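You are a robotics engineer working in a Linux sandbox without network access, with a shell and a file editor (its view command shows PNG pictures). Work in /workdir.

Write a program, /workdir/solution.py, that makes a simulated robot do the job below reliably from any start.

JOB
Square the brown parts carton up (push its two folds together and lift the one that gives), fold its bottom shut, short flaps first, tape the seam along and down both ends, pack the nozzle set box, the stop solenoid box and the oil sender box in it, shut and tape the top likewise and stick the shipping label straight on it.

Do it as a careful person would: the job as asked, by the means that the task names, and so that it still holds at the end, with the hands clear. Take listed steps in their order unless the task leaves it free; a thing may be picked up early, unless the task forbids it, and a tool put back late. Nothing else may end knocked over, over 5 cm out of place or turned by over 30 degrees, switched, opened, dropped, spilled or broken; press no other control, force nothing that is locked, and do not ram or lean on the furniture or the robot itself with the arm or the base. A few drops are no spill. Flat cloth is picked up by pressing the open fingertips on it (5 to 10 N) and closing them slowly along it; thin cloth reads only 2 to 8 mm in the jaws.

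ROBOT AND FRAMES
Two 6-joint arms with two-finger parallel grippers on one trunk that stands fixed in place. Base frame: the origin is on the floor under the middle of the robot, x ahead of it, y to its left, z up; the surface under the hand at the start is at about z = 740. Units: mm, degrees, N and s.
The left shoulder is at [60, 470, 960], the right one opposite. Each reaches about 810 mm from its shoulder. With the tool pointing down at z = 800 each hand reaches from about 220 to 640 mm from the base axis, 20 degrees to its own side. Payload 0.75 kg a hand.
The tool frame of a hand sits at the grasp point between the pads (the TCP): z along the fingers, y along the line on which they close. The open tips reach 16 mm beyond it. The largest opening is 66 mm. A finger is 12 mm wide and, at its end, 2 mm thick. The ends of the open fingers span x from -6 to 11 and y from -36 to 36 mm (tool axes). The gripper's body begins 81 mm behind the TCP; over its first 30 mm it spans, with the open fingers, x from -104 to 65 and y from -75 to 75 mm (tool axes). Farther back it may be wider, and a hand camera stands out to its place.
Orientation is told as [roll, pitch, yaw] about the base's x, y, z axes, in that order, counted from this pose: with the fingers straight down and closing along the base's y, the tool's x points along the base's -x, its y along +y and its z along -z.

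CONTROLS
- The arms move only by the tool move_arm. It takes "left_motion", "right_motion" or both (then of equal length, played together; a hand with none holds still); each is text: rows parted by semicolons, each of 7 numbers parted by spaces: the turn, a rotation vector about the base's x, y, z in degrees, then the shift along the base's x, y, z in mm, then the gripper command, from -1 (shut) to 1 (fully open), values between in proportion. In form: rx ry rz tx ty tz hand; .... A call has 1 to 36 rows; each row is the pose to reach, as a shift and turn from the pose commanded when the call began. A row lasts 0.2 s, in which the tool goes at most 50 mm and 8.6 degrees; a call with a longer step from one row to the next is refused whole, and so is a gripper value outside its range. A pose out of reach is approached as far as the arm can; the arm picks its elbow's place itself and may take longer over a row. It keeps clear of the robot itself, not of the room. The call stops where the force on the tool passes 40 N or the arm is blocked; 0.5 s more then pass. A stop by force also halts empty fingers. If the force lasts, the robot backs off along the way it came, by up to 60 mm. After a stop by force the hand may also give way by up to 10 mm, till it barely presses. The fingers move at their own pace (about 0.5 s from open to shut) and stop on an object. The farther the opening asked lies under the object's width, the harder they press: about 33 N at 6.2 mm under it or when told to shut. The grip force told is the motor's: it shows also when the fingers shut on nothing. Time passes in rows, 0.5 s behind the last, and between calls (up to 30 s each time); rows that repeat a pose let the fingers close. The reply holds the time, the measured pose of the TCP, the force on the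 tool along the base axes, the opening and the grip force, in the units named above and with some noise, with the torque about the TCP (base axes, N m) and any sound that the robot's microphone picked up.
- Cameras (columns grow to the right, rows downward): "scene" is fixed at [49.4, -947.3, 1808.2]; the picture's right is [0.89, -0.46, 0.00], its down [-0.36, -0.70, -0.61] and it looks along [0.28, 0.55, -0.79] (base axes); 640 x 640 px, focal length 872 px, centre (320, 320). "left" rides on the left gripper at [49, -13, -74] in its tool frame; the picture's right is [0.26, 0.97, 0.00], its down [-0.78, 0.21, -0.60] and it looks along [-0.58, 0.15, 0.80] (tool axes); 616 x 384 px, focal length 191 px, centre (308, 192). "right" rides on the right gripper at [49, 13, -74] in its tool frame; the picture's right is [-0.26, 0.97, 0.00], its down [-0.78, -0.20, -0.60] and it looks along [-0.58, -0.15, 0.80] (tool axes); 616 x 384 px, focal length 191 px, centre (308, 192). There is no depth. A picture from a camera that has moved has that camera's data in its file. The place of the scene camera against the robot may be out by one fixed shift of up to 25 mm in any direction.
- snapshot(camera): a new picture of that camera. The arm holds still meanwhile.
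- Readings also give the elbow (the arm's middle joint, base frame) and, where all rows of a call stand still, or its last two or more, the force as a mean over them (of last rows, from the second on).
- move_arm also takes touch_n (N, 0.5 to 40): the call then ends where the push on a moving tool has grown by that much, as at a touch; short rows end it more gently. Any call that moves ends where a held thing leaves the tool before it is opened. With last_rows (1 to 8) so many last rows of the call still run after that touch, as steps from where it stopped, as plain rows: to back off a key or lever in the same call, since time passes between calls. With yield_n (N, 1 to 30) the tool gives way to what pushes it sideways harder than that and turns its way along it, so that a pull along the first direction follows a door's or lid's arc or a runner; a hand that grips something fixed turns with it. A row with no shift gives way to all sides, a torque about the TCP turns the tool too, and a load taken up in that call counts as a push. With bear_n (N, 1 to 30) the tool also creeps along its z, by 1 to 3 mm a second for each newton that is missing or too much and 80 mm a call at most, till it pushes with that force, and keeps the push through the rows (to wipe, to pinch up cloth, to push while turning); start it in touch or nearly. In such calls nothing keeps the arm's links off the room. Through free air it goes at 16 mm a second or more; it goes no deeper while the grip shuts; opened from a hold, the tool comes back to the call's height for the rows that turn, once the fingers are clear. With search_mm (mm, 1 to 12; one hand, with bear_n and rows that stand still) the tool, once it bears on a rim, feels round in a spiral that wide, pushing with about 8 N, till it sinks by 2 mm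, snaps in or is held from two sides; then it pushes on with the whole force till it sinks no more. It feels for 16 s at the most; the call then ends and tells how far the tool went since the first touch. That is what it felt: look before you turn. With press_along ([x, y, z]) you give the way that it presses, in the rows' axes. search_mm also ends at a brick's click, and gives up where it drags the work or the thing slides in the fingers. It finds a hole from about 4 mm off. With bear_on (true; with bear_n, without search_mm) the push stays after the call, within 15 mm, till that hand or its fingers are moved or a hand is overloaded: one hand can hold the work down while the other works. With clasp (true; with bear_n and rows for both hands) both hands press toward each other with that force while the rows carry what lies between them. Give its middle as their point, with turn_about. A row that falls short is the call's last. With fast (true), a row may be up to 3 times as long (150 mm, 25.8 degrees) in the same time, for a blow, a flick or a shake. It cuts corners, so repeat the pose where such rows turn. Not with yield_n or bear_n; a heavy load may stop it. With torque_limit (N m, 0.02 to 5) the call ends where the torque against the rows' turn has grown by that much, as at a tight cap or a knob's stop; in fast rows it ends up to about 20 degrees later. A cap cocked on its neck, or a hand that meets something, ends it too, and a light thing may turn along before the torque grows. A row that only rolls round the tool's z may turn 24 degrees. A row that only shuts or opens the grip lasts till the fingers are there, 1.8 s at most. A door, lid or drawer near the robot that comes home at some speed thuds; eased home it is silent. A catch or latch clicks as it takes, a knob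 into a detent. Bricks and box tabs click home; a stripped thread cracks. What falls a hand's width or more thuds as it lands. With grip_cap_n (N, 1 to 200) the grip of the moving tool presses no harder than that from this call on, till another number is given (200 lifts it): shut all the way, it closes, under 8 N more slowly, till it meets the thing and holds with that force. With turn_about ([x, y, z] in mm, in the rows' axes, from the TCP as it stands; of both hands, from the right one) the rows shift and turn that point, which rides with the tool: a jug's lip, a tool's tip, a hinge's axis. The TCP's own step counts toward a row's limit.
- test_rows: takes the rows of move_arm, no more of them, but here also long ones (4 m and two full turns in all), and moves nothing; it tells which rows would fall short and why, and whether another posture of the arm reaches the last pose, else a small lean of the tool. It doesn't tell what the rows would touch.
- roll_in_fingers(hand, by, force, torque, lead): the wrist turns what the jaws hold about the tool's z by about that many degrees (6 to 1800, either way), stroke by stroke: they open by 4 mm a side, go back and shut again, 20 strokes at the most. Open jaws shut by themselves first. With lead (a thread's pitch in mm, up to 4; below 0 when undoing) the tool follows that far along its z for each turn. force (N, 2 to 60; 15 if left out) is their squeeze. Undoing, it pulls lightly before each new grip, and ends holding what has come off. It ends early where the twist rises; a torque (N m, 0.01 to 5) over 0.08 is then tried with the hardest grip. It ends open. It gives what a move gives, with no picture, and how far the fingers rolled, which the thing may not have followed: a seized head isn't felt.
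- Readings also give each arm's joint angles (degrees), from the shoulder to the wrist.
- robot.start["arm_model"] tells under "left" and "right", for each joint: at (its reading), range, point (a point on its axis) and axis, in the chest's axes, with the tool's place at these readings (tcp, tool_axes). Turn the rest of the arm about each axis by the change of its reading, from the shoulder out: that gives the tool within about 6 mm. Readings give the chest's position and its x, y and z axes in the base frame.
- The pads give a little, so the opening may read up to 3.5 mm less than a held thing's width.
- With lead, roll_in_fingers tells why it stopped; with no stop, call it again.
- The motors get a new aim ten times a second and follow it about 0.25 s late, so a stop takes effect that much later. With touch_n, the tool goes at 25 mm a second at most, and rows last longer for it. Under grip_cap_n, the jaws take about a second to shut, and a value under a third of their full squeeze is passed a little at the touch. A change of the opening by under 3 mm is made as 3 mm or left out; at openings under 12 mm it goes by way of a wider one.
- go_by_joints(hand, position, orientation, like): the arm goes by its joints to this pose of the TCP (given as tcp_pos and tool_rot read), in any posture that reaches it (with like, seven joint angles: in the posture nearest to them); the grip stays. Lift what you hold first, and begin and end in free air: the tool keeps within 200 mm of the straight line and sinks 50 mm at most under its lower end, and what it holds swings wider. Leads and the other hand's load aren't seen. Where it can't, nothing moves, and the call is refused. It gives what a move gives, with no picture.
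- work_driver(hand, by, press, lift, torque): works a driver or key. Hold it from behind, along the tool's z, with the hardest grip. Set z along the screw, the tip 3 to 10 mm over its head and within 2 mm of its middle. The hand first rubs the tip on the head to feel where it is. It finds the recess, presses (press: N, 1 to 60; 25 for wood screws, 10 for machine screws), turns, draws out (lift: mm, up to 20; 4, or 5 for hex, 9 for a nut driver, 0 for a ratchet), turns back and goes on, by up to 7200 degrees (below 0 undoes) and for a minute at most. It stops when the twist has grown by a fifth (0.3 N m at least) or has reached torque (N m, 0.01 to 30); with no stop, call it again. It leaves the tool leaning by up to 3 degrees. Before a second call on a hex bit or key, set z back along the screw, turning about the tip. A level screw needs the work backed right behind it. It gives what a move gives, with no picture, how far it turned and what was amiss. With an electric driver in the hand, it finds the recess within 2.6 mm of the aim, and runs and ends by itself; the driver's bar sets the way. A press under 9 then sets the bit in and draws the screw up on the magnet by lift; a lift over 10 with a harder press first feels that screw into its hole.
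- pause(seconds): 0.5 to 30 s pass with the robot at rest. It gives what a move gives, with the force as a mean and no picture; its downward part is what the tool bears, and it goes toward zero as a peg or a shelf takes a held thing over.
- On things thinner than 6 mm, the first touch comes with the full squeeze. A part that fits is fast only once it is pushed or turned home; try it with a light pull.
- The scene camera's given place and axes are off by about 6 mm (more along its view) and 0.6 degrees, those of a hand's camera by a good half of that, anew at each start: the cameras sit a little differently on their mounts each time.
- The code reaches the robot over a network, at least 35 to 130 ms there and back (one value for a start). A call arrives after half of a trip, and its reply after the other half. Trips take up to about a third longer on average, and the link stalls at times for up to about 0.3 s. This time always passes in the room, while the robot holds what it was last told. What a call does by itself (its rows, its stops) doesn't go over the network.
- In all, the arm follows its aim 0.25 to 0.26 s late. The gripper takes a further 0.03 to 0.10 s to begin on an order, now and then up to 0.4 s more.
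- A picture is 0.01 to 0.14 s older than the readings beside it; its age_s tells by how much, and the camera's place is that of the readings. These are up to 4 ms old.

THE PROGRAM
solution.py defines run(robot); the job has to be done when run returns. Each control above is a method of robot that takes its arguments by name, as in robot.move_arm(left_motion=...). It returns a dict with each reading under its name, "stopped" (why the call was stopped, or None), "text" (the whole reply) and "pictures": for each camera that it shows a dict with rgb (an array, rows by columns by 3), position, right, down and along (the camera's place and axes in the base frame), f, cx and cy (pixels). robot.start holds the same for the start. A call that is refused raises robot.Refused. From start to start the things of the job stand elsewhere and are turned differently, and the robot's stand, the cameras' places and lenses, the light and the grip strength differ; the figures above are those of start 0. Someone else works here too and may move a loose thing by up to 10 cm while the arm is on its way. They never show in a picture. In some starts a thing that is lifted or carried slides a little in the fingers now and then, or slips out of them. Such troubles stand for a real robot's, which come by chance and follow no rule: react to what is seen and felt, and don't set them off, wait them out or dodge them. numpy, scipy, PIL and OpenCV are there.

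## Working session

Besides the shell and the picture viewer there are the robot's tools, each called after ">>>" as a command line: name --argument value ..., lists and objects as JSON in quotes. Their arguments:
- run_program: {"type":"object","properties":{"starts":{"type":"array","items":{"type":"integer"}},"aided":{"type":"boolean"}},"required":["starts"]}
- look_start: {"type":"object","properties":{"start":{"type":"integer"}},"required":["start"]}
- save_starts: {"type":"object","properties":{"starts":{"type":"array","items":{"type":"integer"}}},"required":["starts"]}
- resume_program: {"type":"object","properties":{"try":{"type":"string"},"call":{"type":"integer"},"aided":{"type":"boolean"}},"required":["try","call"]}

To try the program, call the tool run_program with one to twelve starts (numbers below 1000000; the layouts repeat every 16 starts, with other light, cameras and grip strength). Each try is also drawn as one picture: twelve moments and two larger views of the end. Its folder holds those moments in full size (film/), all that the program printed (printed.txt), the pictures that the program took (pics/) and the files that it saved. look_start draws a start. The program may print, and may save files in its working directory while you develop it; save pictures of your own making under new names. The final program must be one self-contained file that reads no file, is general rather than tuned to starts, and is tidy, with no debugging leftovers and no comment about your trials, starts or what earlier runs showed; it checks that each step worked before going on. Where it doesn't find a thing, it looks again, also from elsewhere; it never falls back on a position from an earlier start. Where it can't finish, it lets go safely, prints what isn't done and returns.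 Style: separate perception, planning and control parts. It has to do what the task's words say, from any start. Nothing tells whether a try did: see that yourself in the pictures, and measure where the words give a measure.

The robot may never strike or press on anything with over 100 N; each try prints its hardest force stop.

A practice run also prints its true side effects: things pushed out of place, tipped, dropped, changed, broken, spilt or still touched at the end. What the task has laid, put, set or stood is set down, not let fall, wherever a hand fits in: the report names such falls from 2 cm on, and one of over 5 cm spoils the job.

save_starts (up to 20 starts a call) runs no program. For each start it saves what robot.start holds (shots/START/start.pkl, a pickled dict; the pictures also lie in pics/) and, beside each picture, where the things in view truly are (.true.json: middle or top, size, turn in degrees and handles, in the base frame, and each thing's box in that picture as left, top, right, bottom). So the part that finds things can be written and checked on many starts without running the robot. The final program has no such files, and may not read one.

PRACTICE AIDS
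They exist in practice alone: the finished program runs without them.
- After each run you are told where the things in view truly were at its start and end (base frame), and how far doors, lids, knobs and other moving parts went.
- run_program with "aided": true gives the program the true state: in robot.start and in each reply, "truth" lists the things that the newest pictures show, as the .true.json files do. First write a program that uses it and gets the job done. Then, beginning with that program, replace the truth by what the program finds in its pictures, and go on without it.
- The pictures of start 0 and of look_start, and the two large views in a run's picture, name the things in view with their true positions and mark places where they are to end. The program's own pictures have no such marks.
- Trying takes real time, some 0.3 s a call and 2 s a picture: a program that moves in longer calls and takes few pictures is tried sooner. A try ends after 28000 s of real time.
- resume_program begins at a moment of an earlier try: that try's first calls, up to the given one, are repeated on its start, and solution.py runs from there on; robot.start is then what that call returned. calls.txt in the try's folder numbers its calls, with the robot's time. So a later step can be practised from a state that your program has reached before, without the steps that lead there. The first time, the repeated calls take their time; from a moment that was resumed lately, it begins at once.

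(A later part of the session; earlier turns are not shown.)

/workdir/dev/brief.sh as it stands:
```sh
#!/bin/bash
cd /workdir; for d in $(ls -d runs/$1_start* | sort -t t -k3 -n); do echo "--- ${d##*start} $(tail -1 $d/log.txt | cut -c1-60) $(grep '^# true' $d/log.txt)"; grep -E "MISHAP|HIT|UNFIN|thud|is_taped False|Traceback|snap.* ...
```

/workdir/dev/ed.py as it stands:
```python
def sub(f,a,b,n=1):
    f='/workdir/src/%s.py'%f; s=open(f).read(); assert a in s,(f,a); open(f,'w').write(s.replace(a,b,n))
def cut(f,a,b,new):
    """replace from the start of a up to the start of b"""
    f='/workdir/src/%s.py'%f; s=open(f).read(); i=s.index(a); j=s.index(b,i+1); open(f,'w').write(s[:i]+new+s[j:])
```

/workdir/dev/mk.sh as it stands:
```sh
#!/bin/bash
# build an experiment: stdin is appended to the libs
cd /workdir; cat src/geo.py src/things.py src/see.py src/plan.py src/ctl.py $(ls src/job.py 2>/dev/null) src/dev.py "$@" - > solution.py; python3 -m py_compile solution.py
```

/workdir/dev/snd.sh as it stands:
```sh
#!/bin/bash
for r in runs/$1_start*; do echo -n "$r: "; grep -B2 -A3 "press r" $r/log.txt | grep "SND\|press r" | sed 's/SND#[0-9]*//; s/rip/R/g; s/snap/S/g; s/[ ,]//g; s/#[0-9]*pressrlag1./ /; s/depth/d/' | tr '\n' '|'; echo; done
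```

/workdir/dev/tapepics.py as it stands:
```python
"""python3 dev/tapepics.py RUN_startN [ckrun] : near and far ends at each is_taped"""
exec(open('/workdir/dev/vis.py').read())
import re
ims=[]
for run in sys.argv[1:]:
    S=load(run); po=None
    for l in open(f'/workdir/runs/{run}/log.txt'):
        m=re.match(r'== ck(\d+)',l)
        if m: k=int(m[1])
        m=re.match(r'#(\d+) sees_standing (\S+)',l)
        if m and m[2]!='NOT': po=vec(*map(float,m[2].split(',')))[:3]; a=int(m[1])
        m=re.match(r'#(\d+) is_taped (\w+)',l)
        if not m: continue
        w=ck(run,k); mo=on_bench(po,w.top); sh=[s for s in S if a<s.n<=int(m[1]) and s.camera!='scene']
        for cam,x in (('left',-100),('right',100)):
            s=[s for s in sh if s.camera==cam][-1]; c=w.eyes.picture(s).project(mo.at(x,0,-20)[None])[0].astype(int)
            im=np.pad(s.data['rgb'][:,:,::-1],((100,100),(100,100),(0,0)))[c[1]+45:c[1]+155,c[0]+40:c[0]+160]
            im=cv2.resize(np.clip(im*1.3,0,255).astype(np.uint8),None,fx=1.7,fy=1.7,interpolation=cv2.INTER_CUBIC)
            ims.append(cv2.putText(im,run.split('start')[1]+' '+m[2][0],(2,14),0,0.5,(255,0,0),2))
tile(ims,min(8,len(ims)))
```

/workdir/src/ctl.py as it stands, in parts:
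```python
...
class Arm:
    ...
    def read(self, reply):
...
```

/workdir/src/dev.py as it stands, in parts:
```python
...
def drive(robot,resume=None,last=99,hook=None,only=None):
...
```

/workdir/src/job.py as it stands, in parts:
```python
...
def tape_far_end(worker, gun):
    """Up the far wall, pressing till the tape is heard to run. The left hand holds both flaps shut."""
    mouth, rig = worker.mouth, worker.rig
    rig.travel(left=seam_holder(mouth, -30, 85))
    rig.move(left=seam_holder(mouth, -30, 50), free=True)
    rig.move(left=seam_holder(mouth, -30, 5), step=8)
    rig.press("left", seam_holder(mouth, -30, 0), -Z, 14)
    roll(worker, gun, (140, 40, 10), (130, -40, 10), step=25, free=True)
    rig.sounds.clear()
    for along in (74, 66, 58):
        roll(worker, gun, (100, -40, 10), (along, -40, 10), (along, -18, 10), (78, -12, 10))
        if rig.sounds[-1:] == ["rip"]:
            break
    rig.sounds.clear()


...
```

View /workdir/dev/check_leaflet.png

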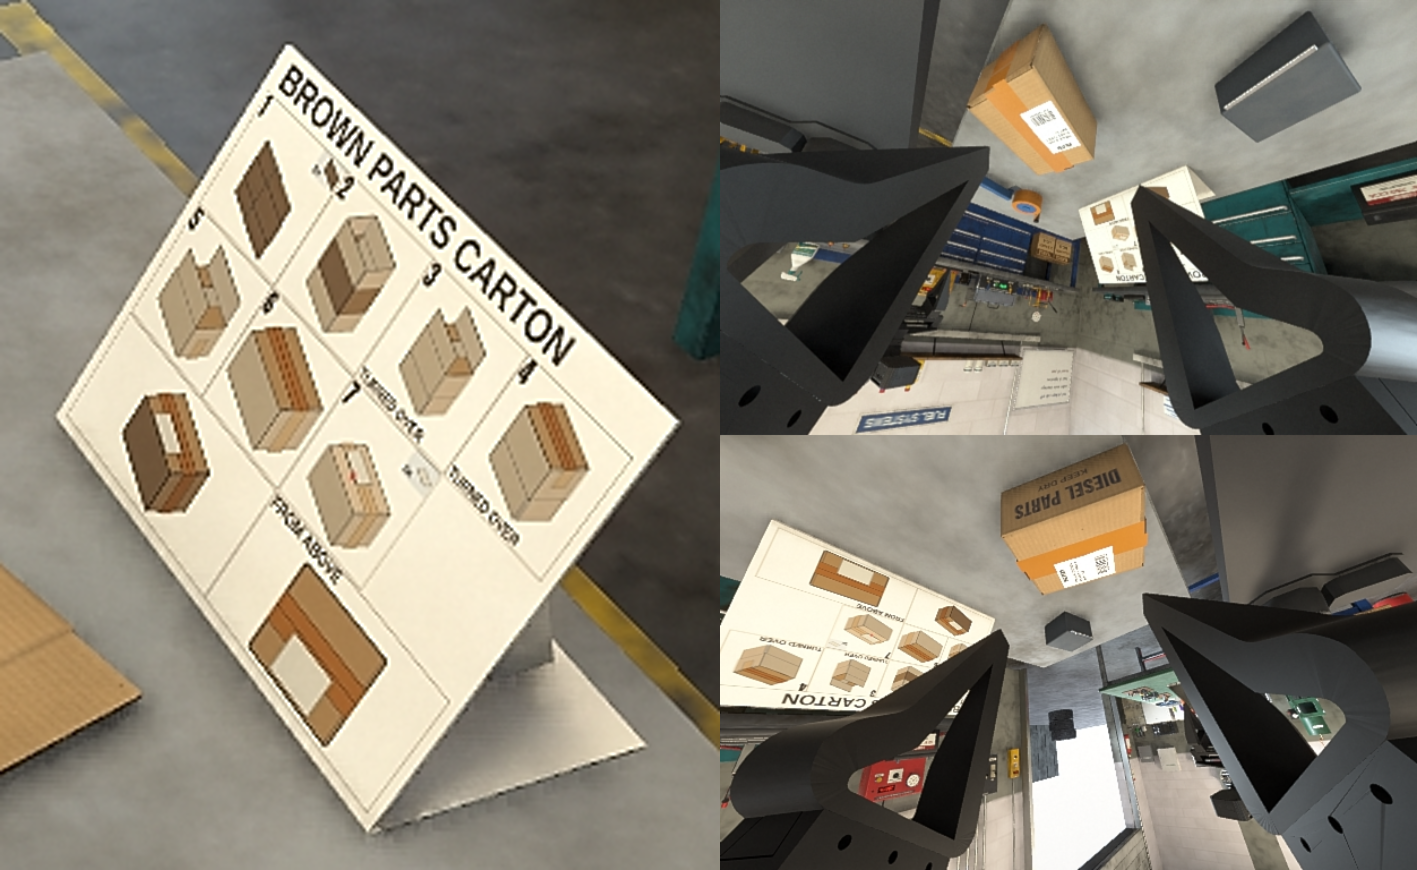

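```bash
cd /workdir && dev/mk.sh <<'EOF'
def run(robot):
    drive(robot)
EOF
```

```text
(no output)
```

>>> run_program --starts '[100,106,111,114,115,120]' --aided true

```text
start 100: the program ran to its end; ended at 927 s after 574 calls; force stops 0; side effects: none; picture: runs/158_start100/film.png
truly, at the start (base frame, mm): brown parts carton middle [409.0, -169.0, 742.0], turned 12.0 degrees; nozzle set box middle [403.0, 92.0, 756.0], turned 170.0 degrees; brown parts carton inside top [419.0, -212.0, 813.0], turned 12.0 degrees; stop solenoid box middle [458.0, 175.0, 762.0], turned 10.0 degrees; oil sender box middle [361.0, 334.0, 760.0], turned -40.0 degrees; shipping label middle [583.0, 225.0, 815.0], turned -80.0 degrees; brown parts carton left top flap middle [363.0, -94.0, 748.0], turned to 0.0 degrees (shut 90.0, open 0.0); brown parts carton left wall middle [380.0, -175.0, 748.0], turned to 2.0 degrees (shut 90.0, open 0.0); brown parts carton front top flap middle [392.0, -84.0, 742.0], turned to 0.0 degrees (shut 90.0, open 0.0); brown parts carton left bottom flap middle [397.0, -256.0, 748.0], turned to 0.0 degrees (shut 90.0, open 0.0); label feeder middle [615.0, 231.0, 777.0], turned -80.0 degrees; brown parts carton front bottom flap middle [427.0, -253.0, 742.0], turned to 0.0 degrees (shut 90.0, open 0.0); brown parts carton back top flap middle [528.0, -55.0, 751.0], turned to 0.0 degrees (shut 90.0, open 0.0); brown parts carton back wall middle [546.0, -140.0, 751.0], turned to 178.0 degrees (shut 90.0, open 0.0); brown parts carton back bottom flap middle [564.0, -224.0, 751.0], turned to 0.0 degrees (shut 90.0, open 0.0)
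truly, at the end (base frame, mm): brown parts carton middle [398.0, 3.0, 792.0], turned -23.0 degrees; shipping label middle [387.0, -30.0, 845.0], turned -113.0 degrees; blue tape gun middle [513.0, -458.0, 769.0], turned -13.0 degrees; brown parts carton back top flap middle [361.0, -98.0, 843.0], turned to 90.0 degrees (shut 90.0, open 0.0); brown parts carton back wall middle [347.0, -131.0, 792.0], turned to 91.9 degrees (shut 90.0, open 0.0); brown parts carton right top flap middle [434.0, -90.0, 839.0], turned to 90.0 degrees (shut 90.0, open 0.0); brown parts carton front top flap middle [385.0, -30.0, 843.0], turned to 90.4 degrees (shut 90.0, open 0.0); label feeder middle [615.0, 231.0, 777.0], turned -80.0 degrees; brown parts carton left top flap middle [312.0, -37.0, 839.0], turned to 90.0 degrees (shut 90.0, open 0.0); brown parts carton right wall middle [467.0, -103.0, 792.0], turned to 88.1 degrees (shut 90.0, open 0.0)
truly, parts that move: brown parts carton left top flap turns from 90 (shut) to 0 (open) degrees: 0 at the start, 0 to 130 on the way, 90 at the end; brown parts carton left wall turns from 90 (shut) to 0 (open) degrees: 2 at the start, 2 to 135 on the way, 88.1 at the end; brown parts carton front top flap turns from 90 (shut) to 0 (open) degrees: 0 at the start, -113.9 to 90.8 on the way, 90.4 at the end; brown parts carton left bottom flap turns from 90 (shut) to 0 (open) degrees: 0 at the start, 0 to 172 on the way, 89.7 at the end; brown parts carton front bottom flap turns from 90 (shut) to 0 (open) degrees: 0 at the start, 0 to 90.6 on the way, 90.1 at the end; brown parts carton back top flap turns from 90 (shut) to 0 (open) degrees: 0 at the start, -116.7 to 90.3 on the way, 90 at the end; brown parts carton back wall turns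 from 90 (shut) to 0 (open) degrees: 178 at the start, 45 to 178 on the way, 91.9 at the end; brown parts carton back bottom flap turns from 90 (shut) to 0 (open) degrees: 0 at the start, 0 to 90.5 on the way, 90 at the end

start 106: the program ran to its end; ended at 978 s after 591 calls; force stops 0; side effects: none; picture: runs/158_start106/film.png
truly, at the start (base frame, mm): brown parts carton middle [415.0, -198.0, 742.0], turned -91.0 degrees; nozzle set box middle [314.0, 136.0, 756.0], turned -58.0 degrees; brown parts carton inside top [370.0, -197.0, 813.0], turned -91.0 degrees; stop solenoid box middle [366.0, 9.0, 762.0], turned 155.0 degrees; oil sender box middle [564.0, -2.0, 760.0], turned 101.0 degrees; shipping label middle [488.0, 113.0, 815.0], turned -56.0 degrees; brown parts carton back wall middle [412.0, -338.0, 751.0], turned to 178.0 degrees (shut 90.0, open 0.0); brown parts carton back bottom flap middle [326.0, -336.0, 751.0], turned to 0.0 degrees (shut 90.0, open 0.0); brown parts carton left wall middle [415.0, -168.0, 748.0], turned to 2.0 degrees (shut 90.0, open 0.0); label feeder middle [516.0, 132.0, 777.0], turned -56.0 degrees; brown parts carton front bottom flap middle [328.0, -196.0, 742.0], turned to 0.0 degrees (shut 90.0, open 0.0); brown parts carton left bottom flap middle [333.0, -166.0, 748.0], turned to 0.0 degrees (shut 90.0, open 0.0); brown parts carton back top flap middle [498.0, -339.0, 751.0], turned to 0.0 degrees (shut 90.0, open 0.0); brown parts carton front top flap middle [501.0, -199.0, 742.0], turned to 0.0 degrees (shut 90.0, open 0.0); brown parts carton left top flap middle [498.0, -169.0, 748.0], turned to 0.0 degrees (shut 90.0, open 0.0); blue tape gun middle [429.0, -536.0, 769.0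], turned -2.0 degrees
truly, at the end (base frame, mm): brown parts carton middle [390.0, 5.0, 792.0], turned -23.0 degrees; shipping label middle [377.0, -30.0, 845.0], turned -114.0 degrees; blue tape gun middle [459.0, -535.0, 769.0], turned 1.0 degrees; brown parts carton back top flap middle [353.0, -96.0, 843.0], turned to 89.9 degrees (shut 90.0, open 0.0); brown parts carton back wall middle [339.0, -129.0, 792.0], turned to 92.1 degrees (shut 90.0, open 0.0); brown parts carton right top flap middle [425.0, -88.0, 839.0], turned to 90.0 degrees (shut 90.0, open 0.0); label feeder middle [516.0, 132.0, 777.0], turned -55.0 degrees; brown parts carton left top flap middle [304.0, -35.0, 839.0], turned to 90.0 degrees (shut 90.0, open 0.0); brown parts carton front top flap middle [377.0, -28.0, 843.0], turned to 90.4 degrees (shut 90.0, open 0.0); brown parts carton right wall middle [459.0, -101.0, 792.0], turned to 87.9 degrees (shut 90.0, open 0.0); brown parts carton left wall middle [271.0, -23.0, 792.0], turned to 87.9 degrees (shut 90.0, open 0.0)
truly, parts that move: brown parts carton back wall turns from 90 (shut) to 0 (open) degrees: 178 at the start, 45 to 178 on the way, 92.1 at the end; brown parts carton back bottom flap turns from 90 (shut) to 0 (open) degrees: 0 at the start, 0 to 90.6 on the way, 90 at the end; brown parts carton left wall turns from 90 (shut) to 0 (open) degrees: 2 at the start, 2 to 135 on the way, 87.9 at the end; brown parts carton front bottom flap turns from 90 (shut) to 0 (open) degrees: 0 at the start, 0 to 90.6 on the way, 90.1 at the end; brown parts carton left bottom flap turns from 90 (shut) to 0 (open) degrees: 0 at the start, 0 to 172 on the way, 89.7 at the end; brown parts carton back top flap turns from 90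 (shut) to 0 (open) degrees: 0 at the start, -116.3 to 90.3 on the way, 89.9 at the end; brown parts carton front top flap turns from 90 (shut) to 0 (open) degrees: 0 at the start, -111.5 to 90.8 on the way, 90.4 at the end; brown parts carton left top flap turns from 90 (shut) to 0 (open) degrees: 0 at the start, 0 to 131.9 on the way, 90 at the end

start 111: the program ran to its end; ended at 960 s after 572 calls; force stops 0; side effects: none; picture: runs/158_start111/film.png
truly, at the start (base frame, mm): brown parts carton middle [409.0, -259.0, 742.0], turned -85.0 degrees; nozzle set box middle [376.0, 8.0, 756.0], turned 160.0 degrees; brown parts carton inside top [365.0, -263.0, 813.0], turned -85.0 degrees; stop solenoid box middle [298.0, -121.0, 762.0], turned -98.0 degrees; oil sender box middle [360.0, 147.0, 760.0], turned 133.0 degrees; shipping label middle [523.0, 23.0, 815.0], turned -91.0 degrees; brown parts carton back wall middle [421.0, -398.0, 751.0], turned to 178.0 degrees (shut 90.0, open 0.0); brown parts carton right wall middle [424.0, -429.0, 744.0], turned to 2.0 degrees (shut 90.0, open 0.0); brown parts carton back bottom flap middle [335.0, -406.0, 751.0], turned to 0.0 degrees (shut 90.0, open 0.0); label feeder middle [556.0, 22.0, 777.0], turned -91.0 degrees; brown parts carton back top flap middle [507.0, -391.0, 751.0], turned to 0.0 degrees (shut 90.0, open 0.0); brown parts carton right bottom flap middle [342.0, -435.0, 744.0], turned to -0.0 degrees (shut 90.0, open 0.0); brown parts carton right top flap middle [506.0, -421.0, 744.0], turned to -0.0 degrees (shut 90.0, open 0.0); brown parts carton left wall middle [407.0, -229.0, 748.0], turned to 2.0 degrees (shut 90.0, open 0.0); brown parts carton front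 bottom flap middle [323.0, -266.0, 742.0], turned to 0.0 degrees (shut 90.0, open 0.0); brown parts carton front top flap middle [495.0, -252.0, 742.0], turned to 0.0 degrees (shut 90.0, open 0.0)
truly, at the end (base frame, mm): brown parts carton middle [389.0, -17.0, 792.0], turned -22.0 degrees; shipping label middle [378.0, -57.0, 845.0], turned -111.0 degrees; brown parts carton back top flap middle [355.0, -120.0, 843.0], turned to 90.0 degrees (shut 90.0, open 0.0); brown parts carton back wall middle [341.0, -153.0, 792.0], turned to 92.4 degrees (shut 90.0, open 0.0); brown parts carton right top flap middle [426.0, -111.0, 839.0], turned to 90.0 degrees (shut 90.0, open 0.0); brown parts carton left top flap middle [304.0, -60.0, 839.0], turned to 90.0 degrees (shut 90.0, open 0.0); brown parts carton right wall middle [460.0, -123.0, 792.0], turned to 87.6 degrees (shut 90.0, open 0.0); brown parts carton front top flap middle [376.0, -51.0, 843.0], turned to 90.3 degrees (shut 90.0, open 0.0); blue tape gun middle [405.0, -692.0, 769.0], turned 2.0 degrees; brown parts carton left wall middle [270.0, -48.0, 792.0], turned to 87.6 degrees (shut 90.0, open 0.0)
truly, parts that move: brown parts carton back wall turns from 90 (shut) to 0 (open) degrees: 178 at the start, 45 to 178 on the way, 92.4 at the end; brown parts carton right wall turns from 90 (shut) to 0 (open) degrees: 2 at the start, 2 to 135 on the way, 87.6 at the end; brown parts carton back bottom flap turns from 90 (shut) to 0 (open) degrees: 0 at the start, 0 to 90.5 on the way, 90 at the end; brown parts carton back top flap turns from 90 (shut) to 0 (open) degrees: 0 at the start, -116 to 90.3 on the way, 90 at the end; brown parts carton right bottom flap turns from 90 (shut) to 0 (open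) degrees: -0 at the start, -0 to 172 on the way, 89.7 at the end; brown parts carton right top flap turns from 90 (shut) to 0 (open) degrees: -0 at the start, -0 to 130.2 on the way, 90 at the end; brown parts carton left wall turns from 90 (shut) to 0 (open) degrees: 2 at the start, 2 to 135 on the way, 87.6 at the end; brown parts carton front bottom flap turns from 90 (shut) to 0 (open) degrees: 0 at the start, -0.1 to 90.6 on the way, 90.1 at the end

start 114: the program ran to its end; ended at 863 s after 508 calls; force stops 0; side effects: none; picture: runs/158_start114/film.png
truly, at the start (base frame, mm): brown parts carton middle [390.0, -64.0, 742.0], turned -94.0 degrees; nozzle set box middle [224.0, 260.0, 756.0], turned 66.0 degrees; brown parts carton inside top [346.0, -60.0, 813.0], turned -94.0 degrees; stop solenoid box middle [317.0, 104.0, 762.0], turned -113.0 degrees; oil sender box middle [335.0, 281.0, 760.0], turned -20.0 degrees; shipping label middle [449.0, 228.0, 815.0], turned -58.0 degrees; brown parts carton left bottom flap middle [310.0, -28.0, 748.0], turned to 0.0 degrees (shut 90.0, open 0.0); brown parts carton front bottom flap middle [304.0, -57.0, 742.0], turned to 0.0 degrees (shut 90.0, open 0.0); brown parts carton left wall middle [393.0, -34.0, 748.0], turned to 2.0 degrees (shut 90.0, open 0.0); label feeder middle [477.0, 245.0, 777.0], turned -58.0 degrees; brown parts carton back bottom flap middle [294.0, -197.0, 751.0], turned to 0.0 degrees (shut 90.0, open 0.0); brown parts carton back wall middle [380.0, -203.0, 751.0], turned to 178.0 degrees (shut 90.0, open 0.0); brown parts carton left top flap middle [475.0, -39.0, 748.0], turned to 0.0 degrees (shut 90.0, open 0.0); brown parts carton front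 top flap middle [476.0, -70.0, 742.0], turned to 0.0 degrees (shut 90.0, open 0.0); brown parts carton back top flap middle [467.0, -209.0, 751.0], turned to 0.0 degrees (shut 90.0, open 0.0)
truly, at the end (base frame, mm): brown parts carton middle [380.0, -5.0, 792.0], turned -18.0 degrees; shipping label middle [372.0, -42.0, 845.0], turned -109.0 degrees; blue tape gun middle [422.0, -508.0, 769.0], turned 29.0 degrees; label feeder middle [477.0, 245.0, 777.0], turned -58.0 degrees; brown parts carton back top flap middle [353.0, -109.0, 843.0], turned to 89.9 degrees (shut 90.0, open 0.0); brown parts carton back wall middle [342.0, -143.0, 792.0], turned to 92.5 degrees (shut 90.0, open 0.0); brown parts carton right top flap middle [424.0, -96.0, 839.0], turned to 90.0 degrees (shut 90.0, open 0.0); brown parts carton left top flap middle [298.0, -52.0, 839.0], turned to 90.0 degrees (shut 90.0, open 0.0); brown parts carton right wall middle [458.0, -105.0, 792.0], turned to 87.5 degrees (shut 90.0, open 0.0); brown parts carton front top flap middle [369.0, -39.0, 843.0], turned to 90.3 degrees (shut 90.0, open 0.0); brown parts carton left wall middle [264.0, -43.0, 792.0], turned to 87.5 degrees (shut 90.0, open 0.0)
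truly, parts that move: brown parts carton left bottom flap turns from 90 (shut) to 0 (open) degrees: 0 at the start, 0 to 172 on the way, 89.7 at the end; brown parts carton front bottom flap turns from 90 (shut) to 0 (open) degrees: 0 at the start, -1.5 to 90.6 on the way, 90.1 at the end; brown parts carton left wall turns from 90 (shut) to 0 (open) degrees: 2 at the start, 2 to 135 on the way, 87.5 at the end; brown parts carton back bottom flap turns from 90 (shut) to 0 (open) degrees: 0 at the start, -1.5 to 90.6 on the way, 90 at the end; brown parts carton back wall turns from 90 (shut) to 0 (open) degrees: 178 at the start, 45 to 178 on the way, 92.5 at the end; brown parts carton left top flap turns from 90 (shut) to 0 (open) degrees: 0 at the start, 0 to 134.2 on the way, 90 at the end; brown parts carton front top flap turns from 90 (shut) to 0 (open) degrees: 0 at the start, -116.2 to 90.4 on the way, 90.3 at the end; brown parts carton back top flap turns from 90 (shut) to 0 (open) degrees: 0 at the start, -112.5 to 90.3 on the way, 89.9 at the end

start 115: the program ran to its end; ended at 953 s after 556 calls; force stops 0; side effects: none; picture: runs/158_start115/film.png
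truly, at the start (base frame, mm): brown parts carton middle [437.0, -37.0, 742.0], turned -67.0 degrees; nozzle set box middle [332.0, 293.0, 756.0], turned 116.0 degrees; brown parts carton inside top [396.0, -55.0, 813.0], turned -67.0 degrees; stop solenoid box middle [436.0, 280.0, 762.0], turned -118.0 degrees; oil sender box middle [577.0, 84.0, 760.0], turned 177.0 degrees; shipping label middle [570.0, 246.0, 815.0], turned -113.0 degrees; brown parts carton front bottom flap middle [357.0, -72.0, 742.0], turned to 0.0 degrees (shut 90.0, open 0.0); brown parts carton left bottom flap middle [349.0, -43.0, 748.0], turned to 0.0 degrees (shut 90.0, open 0.0); brown parts carton back bottom flap middle [413.0, -200.0, 751.0], turned to 0.0 degrees (shut 90.0, open 0.0); label feeder middle [601.0, 233.0, 777.0], turned -113.0 degrees; brown parts carton right bottom flap middle [429.0, -226.0, 744.0], turned to -0.0 degrees (shut 90.0, open 0.0); brown parts carton left wall middle [425.0, -10.0, 748.0], turned to 2.0 degrees (shut 90.0, open 0.0); brown parts carton back wall middle [492.0, -166.0, 751.0], turned to 178.0 degrees (shut 90.0, open 0.0); brown parts carton right wall middle [504.0, -194.0, 744.0], turned to 2.0 degrees (shut 90.0, open 0.0); brown parts carton left top flap middle [500.0, 23.0, 748.0], turned to 0.0 degrees (shut 90.0, open 0.0); brown parts carton front top flap middle [516.0, -3.0, 742.0], turned to 0.0 degrees (shut 90.0, open 0.0)
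truly, at the end (base frame, mm): brown parts carton middle [390.0, 3.0, 792.0], turned -21.0 degrees; shipping label middle [383.0, -34.0, 845.0], turned -114.0 degrees; blue tape gun middle [461.0, -386.0, 769.0], turned -6.0 degrees; brown parts carton back top flap middle [355.0, -99.0, 843.0], turned to 90.0 degrees (shut 90.0, open 0.0); brown parts carton back wall middle [342.0, -133.0, 792.0], turned to 91.9 degrees (shut 90.0, open 0.0); brown parts carton right top flap middle [427.0, -90.0, 839.0], turned to 90.0 degrees (shut 90.0, open 0.0); brown parts carton left top flap middle [305.0, -40.0, 839.0], turned to 90.0 degrees (shut 90.0, open 0.0); label feeder middle [601.0, 233.0, 777.0], turned -113.0 degrees; brown parts carton right wall middle [461.0, -102.0, 792.0], turned to 88.1 degrees (shut 90.0, open 0.0); brown parts carton front top flap middle [377.0, -31.0, 843.0], turned to 90.3 degrees (shut 90.0, open 0.0); brown parts carton left wall middle [271.0, -28.0, 792.0], turned to 88.1 degrees (shut 90.0, open 0.0)
truly, parts that move: brown parts carton front bottom flap turns from 90 (shut) to 0 (open) degrees: 0 at the start, -0.4 to 90.6 on the way, 90 at the end; brown parts carton left bottom flap turns from 90 (shut) to 0 (open) degrees: 0 at the start, 0 to 172 on the way, 89.7 at the end; brown parts carton back bottom flap turns from 90 (shut) to 0 (open) degrees: 0 at the start, -0.9 to 90.6 on the way, 90 at the end; brown parts carton right bottom flap turns from 90 (shut) to 0 (open) degrees: -0 at the start, -0 to 172 on the way, 89.7 at the end; brown parts carton left wall turns from 90 (shut) to 0 (open) degrees: 2 at the start, 2 to 135 on the way, 88.1 at the end; brown parts carton back wall turns from 90 (shut) to 0 (open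) degrees: 178 at the start, 45 to 178 on the way, 91.9 at the end; brown parts carton right wall turns from 90 (shut) to 0 (open) degrees: 2 at the start, 2 to 135 on the way, 88.1 at the end; brown parts carton left top flap turns from 90 (shut) to 0 (open) degrees: 0 at the start, 0 to 135.3 on the way, 90 at the end

start 120: the program ran to its end; ended at 963 s after 568 calls; force stops 0; side effects: none; picture: runs/158_start120/film.png
truly, at the start (base frame, mm): brown parts carton middle [405.0, -137.0, 742.0], turned -68.0 degrees; nozzle set box middle [410.0, 57.0, 756.0], turned 6.0 degrees; brown parts carton inside top [363.0, -153.0, 813.0], turned -68.0 degrees; stop solenoid box middle [544.0, 20.0, 762.0], turned -85.0 degrees; oil sender box middle [438.0, 201.0, 760.0], turned -141.0 degrees; shipping label middle [554.0, 155.0, 815.0], turned -80.0 degrees; brown parts carton back bottom flap middle [377.0, -299.0, 751.0], turned to 0.0 degrees (shut 90.0, open 0.0); brown parts carton back wall middle [457.0, -266.0, 751.0], turned to 178.0 degrees (shut 90.0, open 0.0); brown parts carton right bottom flap middle [392.0, -325.0, 744.0], turned to -0.0 degrees (shut 90.0, open 0.0); brown parts carton front bottom flap middle [324.0, -169.0, 742.0], turned to 0.0 degrees (shut 90.0, open 0.0); brown parts carton left bottom flap middle [317.0, -140.0, 748.0], turned to 0.0 degrees (shut 90.0, open 0.0); brown parts carton right wall middle [468.0, -294.0, 744.0], turned to 2.0 degrees (shut 90.0, open 0.0); brown parts carton left wall middle [393.0, -109.0, 748.0], turned to 2.0 degrees (shut 90.0, open 0.0); brown parts carton back top flap middle [537.0, -234.0, 751.0], turned to 0.0 degrees (shut 90.0, open 0.0); brown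 parts carton right top flap middle [545.0, -263.0, 744.0], turned to -0.0 degrees (shut 90.0, open 0.0); brown parts carton front top flap middle [485.0, -104.0, 742.0], turned to 0.0 degrees (shut 90.0, open 0.0)
truly, at the end (base frame, mm): brown parts carton middle [381.0, -2.0, 792.0], turned -20.0 degrees; shipping label middle [368.0, -37.0, 845.0], turned -110.0 degrees; blue tape gun middle [479.0, -508.0, 769.0], turned 9.0 degrees; brown parts carton back top flap middle [347.0, -104.0, 843.0], turned to 89.9 degrees (shut 90.0, open 0.0); brown parts carton back wall middle [334.0, -138.0, 792.0], turned to 91.4 degrees (shut 90.0, open 0.0); brown parts carton right top flap middle [419.0, -93.0, 839.0], turned to 90.0 degrees (shut 90.0, open 0.0); brown parts carton left top flap middle [296.0, -46.0, 839.0], turned to 90.0 degrees (shut 90.0, open 0.0); brown parts carton right wall middle [453.0, -105.0, 792.0], turned to 88.6 degrees (shut 90.0, open 0.0); brown parts carton front top flap middle [369.0, -35.0, 843.0], turned to 90.3 degrees (shut 90.0, open 0.0); label feeder middle [586.0, 161.0, 777.0], turned -80.0 degrees
truly, parts that move: brown parts carton back bottom flap turns from 90 (shut) to 0 (open) degrees: 0 at the start, 0 to 90.4 on the way, 90 at the end; brown parts carton back wall turns from 90 (shut) to 0 (open) degrees: 178 at the start, 45 to 178 on the way, 91.4 at the end; brown parts carton right bottom flap turns from 90 (shut) to 0 (open) degrees: -0 at the start, -0 to 156.1 on the way, 89.7 at the end; brown parts carton front bottom flap turns from 90 (shut) to 0 (open) degrees: 0 at the start, 0 to 90.4 on the way, 90 at the end; brown parts carton left bottom flap turns from 90 (shut) to 0 (open) degrees: 0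 at the start, 0 to 172 on the way, 89.7 at the end; brown parts carton right wall turns from 90 (shut) to 0 (open) degrees: 2 at the start, 2 to 135 on the way, 88.6 at the end; brown parts carton left wall turns from 90 (shut) to 0 (open) degrees: 2 at the start, 2 to 135 on the way, 88.6 at the end; brown parts carton back top flap turns from 90 (shut) to 0 (open) degrees: 0 at the start, -113.9 to 90.3 on the way, 89.9 at the end
```

```bash
cd /workdir; dev/brief.sh 158; dev/snd.sh 158
```

```text
--- 100 == ck17 @574 t=926.6 END # true 9,40,0 y-1 t0
  MISHAP#88 the fold doesn't give < square_carton:2132 crack_open:2095
  MISHAP#110 the fold doesn't give < square_carton:2132 crack_open:2095
--- 106 == ck17 @591 t=977.6 END # true -1,34,0 y-2 t0
  MISHAP#50 the left hand doesn't hold what it should < move_box:1959 check_grip:1786
  MISHAP#50 the left hand doesn't hold what it should < return_box:1941 check_grip:1786
  MISHAP#105 the left hand doesn't hold what it should < take_box:1922 check_grip:1786
  SND#478 rip, snap, rip, snap, rip
--- 111 == ck17 @572 t=960.2 END # true 3,31,0 y-0 t0
  MISHAP#30 the left hand doesn't hold what it should < take_box:1922 check_grip:1786
  STOP#413 stopped in row 15 (right hand): the held thing left the tool; the comm []
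--- 114 == ck17 @508 t=862.6 END # true -1,30,0 y-2 t0
--- 115 == ck17 @556 t=953.3 END # true 7,41,0 y-3 t0
  MISHAP#85 the fold doesn't give < square_carton:2132 crack_open:2095
--- 120 == ck17 @568 t=962.5 END # true -2,33,0 y0 t0
  STOP#358 stopped in row 12 (right hand): the held thing left the tool; the comm []
  STOP#359 stopped in row 1 (right hand): the held thing left the tool; the comma []
runs/158_start100: R|R| d14F10|R|S|RR|R| d13F10|R|S|
runs/158_start106: R|R| d17F10|S|RR|R| d19F9|R|S|
runs/158_start111: RR|R| d23F9|R|S|RR|R| d10F10|R|S|
runs/158_start114: R|R| d23F8|S|RR|R| d25F7|R|S|
runs/158_start115: R|R| d13F10|R|S|RR|R| d10F10|S|
runs/158_start120: R|R| d24F9|R|S|RR|R| d22F8|R|S|
```

```bash
cd /workdir && sed -n '/== ck14/,$p' runs/158_start106/log.txt | cut -c1-170; sed -n '/^def tape_is_whole/,/^def /p' src/see.py
```

```text
== ck14 @445 t=749.2 tape_seam
#449 locate tape 440,-536,1 err -2,-1,0
#453 glance tape right 440,-537,1 err -2,-2,-0
#472 find_held_gun 4,-4,9,-1,5,-2 
#476 press l lag14 depth14 F20
  SND#478 rip, snap, rip, snap, rip
  SND#479 rip, rip
  SND#480 rip
#483 press l lag14 depth14 F16
  SND#487 rip, rip, rip, rip, rip
  SND#488 rip, rip
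  SND#490 rip
#492 press r lag10 depth19 F9
  SND#493 rip
  SND#494 snap
#514 locate tape 457,-535,1,1 err -2,0,0
#519 sees_standing 363,-70,-20,104,83,99,88 true 362,-70,-18 b90 f90 l90 r90 w88
#524 is_taped True 
== ck15 @524 t=897.4 stick_label
#529 locate label 489,114,34 err 1,1,0
#529 label_hold 8,15 
  DIP l 10,-6,115,30,56,-68 > 47,9,139,7,-51,86 979/927/961 take_label
  STOP#530 None ["left hand out of reach, approached as far as the arm can: row 11 (row 11: the arm can't take that pose from this posture; short by 9.0 mm and 5.0 degree
  DIP l 30,-2,124,1,10,28 > 47,9,139,7,-51,86 961/953/961 take_label
#535 glance label right 489,114,34 err 1,1,0
#554 aim_label 5,2,-2 true -4,33,28 y-1 t20
#582 sees_standing 365,-61,-22,104,97,111,133 true 364,-62,-21 b90 f90 l90 r90 w88
#586 find_stuck_label -1,0,-2
# true -1,34,0 y-2 t0
== ck16 @586 t=969.7 return_gun
#590 locate tape 457,-535,1,1 err -2,0,0
== ck17 @591 t=977.6 END
def tape_is_whole(pictures, mouth):
    """Whether the seam, and a stretch down each end, is redder than the bare card beside it."""
    def redder(picture, middle, normal):
        points = mouth.place(middle + np.outer((-7, 0, 7, -60, -52, -44, 44, 52, 60), Y))
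        if unit(mouth.local(picture.position) - middle) @ normal < 0.2 or not picture.shows(points).all():
            return False
        red = chroma(picture.sample(picture.rgb, picture.project(points)))[:, 0]
        return red[:3].min() - np.median(red[3:]) > 0.06

    spots = [(x * X, Z) for x in range(-90, 91, 15)]
    spots += [(vec(side * (HALF_LENGTH + HALF_CARD), 0, -depth), side * X) for side in (1, -1) for depth in (14, 22, 30)]
    return all(any(redder(picture, *spot) for picture in pictures) for spot in spots)


def shows_through(pictures, mouth, colour):
```

```bash
cd /workdir && python3 dev/tapepics.py 158_start106 158_start114 && tail -5 dev/vis.py; grep -h -A1 "press l lag14" runs/1[45]*_start*/log.txt | grep SND | sed 's/.*SND#[0-9]* //' | sort | uniq -c
```

```text
    exec(compile(open('/workdir/src/ctl.py').read(),'ctl.py','exec'),globals())
    M=sys.modules['sol']=types.ModuleType('sol')
    for k,c in list(globals().items()):
        if isinstance(c,type): setattr(M,k,c)
    return types.SimpleNamespace(**pickle.load(open(f'/workdir/runs/{run}/ck{i}.pkl','rb')))
      4 rip
     48 rip, rip
      5 rip, rip, rip
      8 rip, rip, rip, rip
     40 rip, rip, rip, rip, rip
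      1 rip, rip, rip, rip, rip, rip
      1 rip, snap, rip, snap, rip
      1 snap
      1 snap, rip
```

```bash
cd /workdir && grep -n "def tile" -A8 dev/vis.py | grep imwrite; grep -A1 "press l lag14" runs/1[45]*_start*/log.txt | grep "SND.*snap" | cut -c1-100
```

```text
32-    cv2.imwrite(out,cv2.resize(im,None,fx=scale,fy=scale,interpolation=cv2.INTER_AREA))
runs/144_start54/log.txt-  SND#208 snap, rip
runs/144_start54/log.txt-  SND#284 snap
runs/158_start106/log.txt-  SND#478 rip, snap, rip, snap, rip
```

```bash
cd /workdir && grep -n "def tile" dev/vis.py; sed -n '/def tile/,/imwrite/p' dev/vis.py | head -3; ls -t *.png dev/*.png /tmp/*.png 2>/dev/null | head -2
```

```text
27:def tile(ims,cols,out='/tmp/m.png',scale=1):
def tile(ims,cols,out='/tmp/m.png',scale=1):
    h=max(i.shape[0] for i in ims); w=max(i.shape[1] for i in ims)
    ims=[np.pad(i,((0,h-i.shape[0]),(0,w-i.shape[1]),(0,0))) for i in ims]
/tmp/m.png
dev/check_leaflet.png
```

View /tmp/m.png

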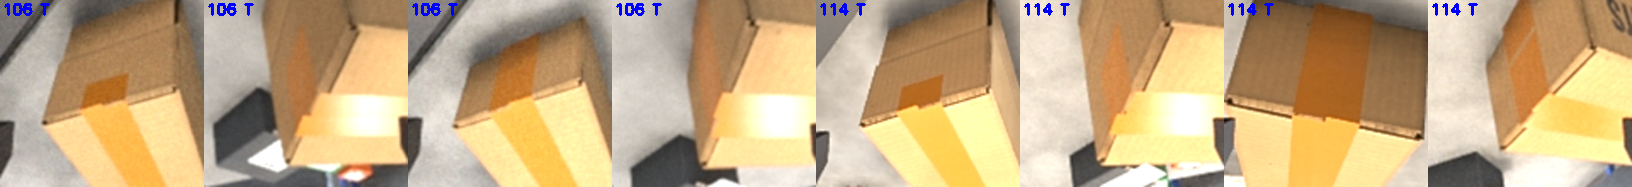

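```bash
cd /workdir && python3 - <<'EOF'
exec(open('/workdir/dev/ed.py').read())
sub('job','''            break
    rig.sounds.clear()
''','''            break
    rig.sounds[:] = itertools.dropwhile(lambda sound: sound != "rip", rig.sounds)
''')
EOF
dev/mk.sh <<'EOF'
def run(robot):
    drive(robot)
EOF
```

```text
(no output)
```

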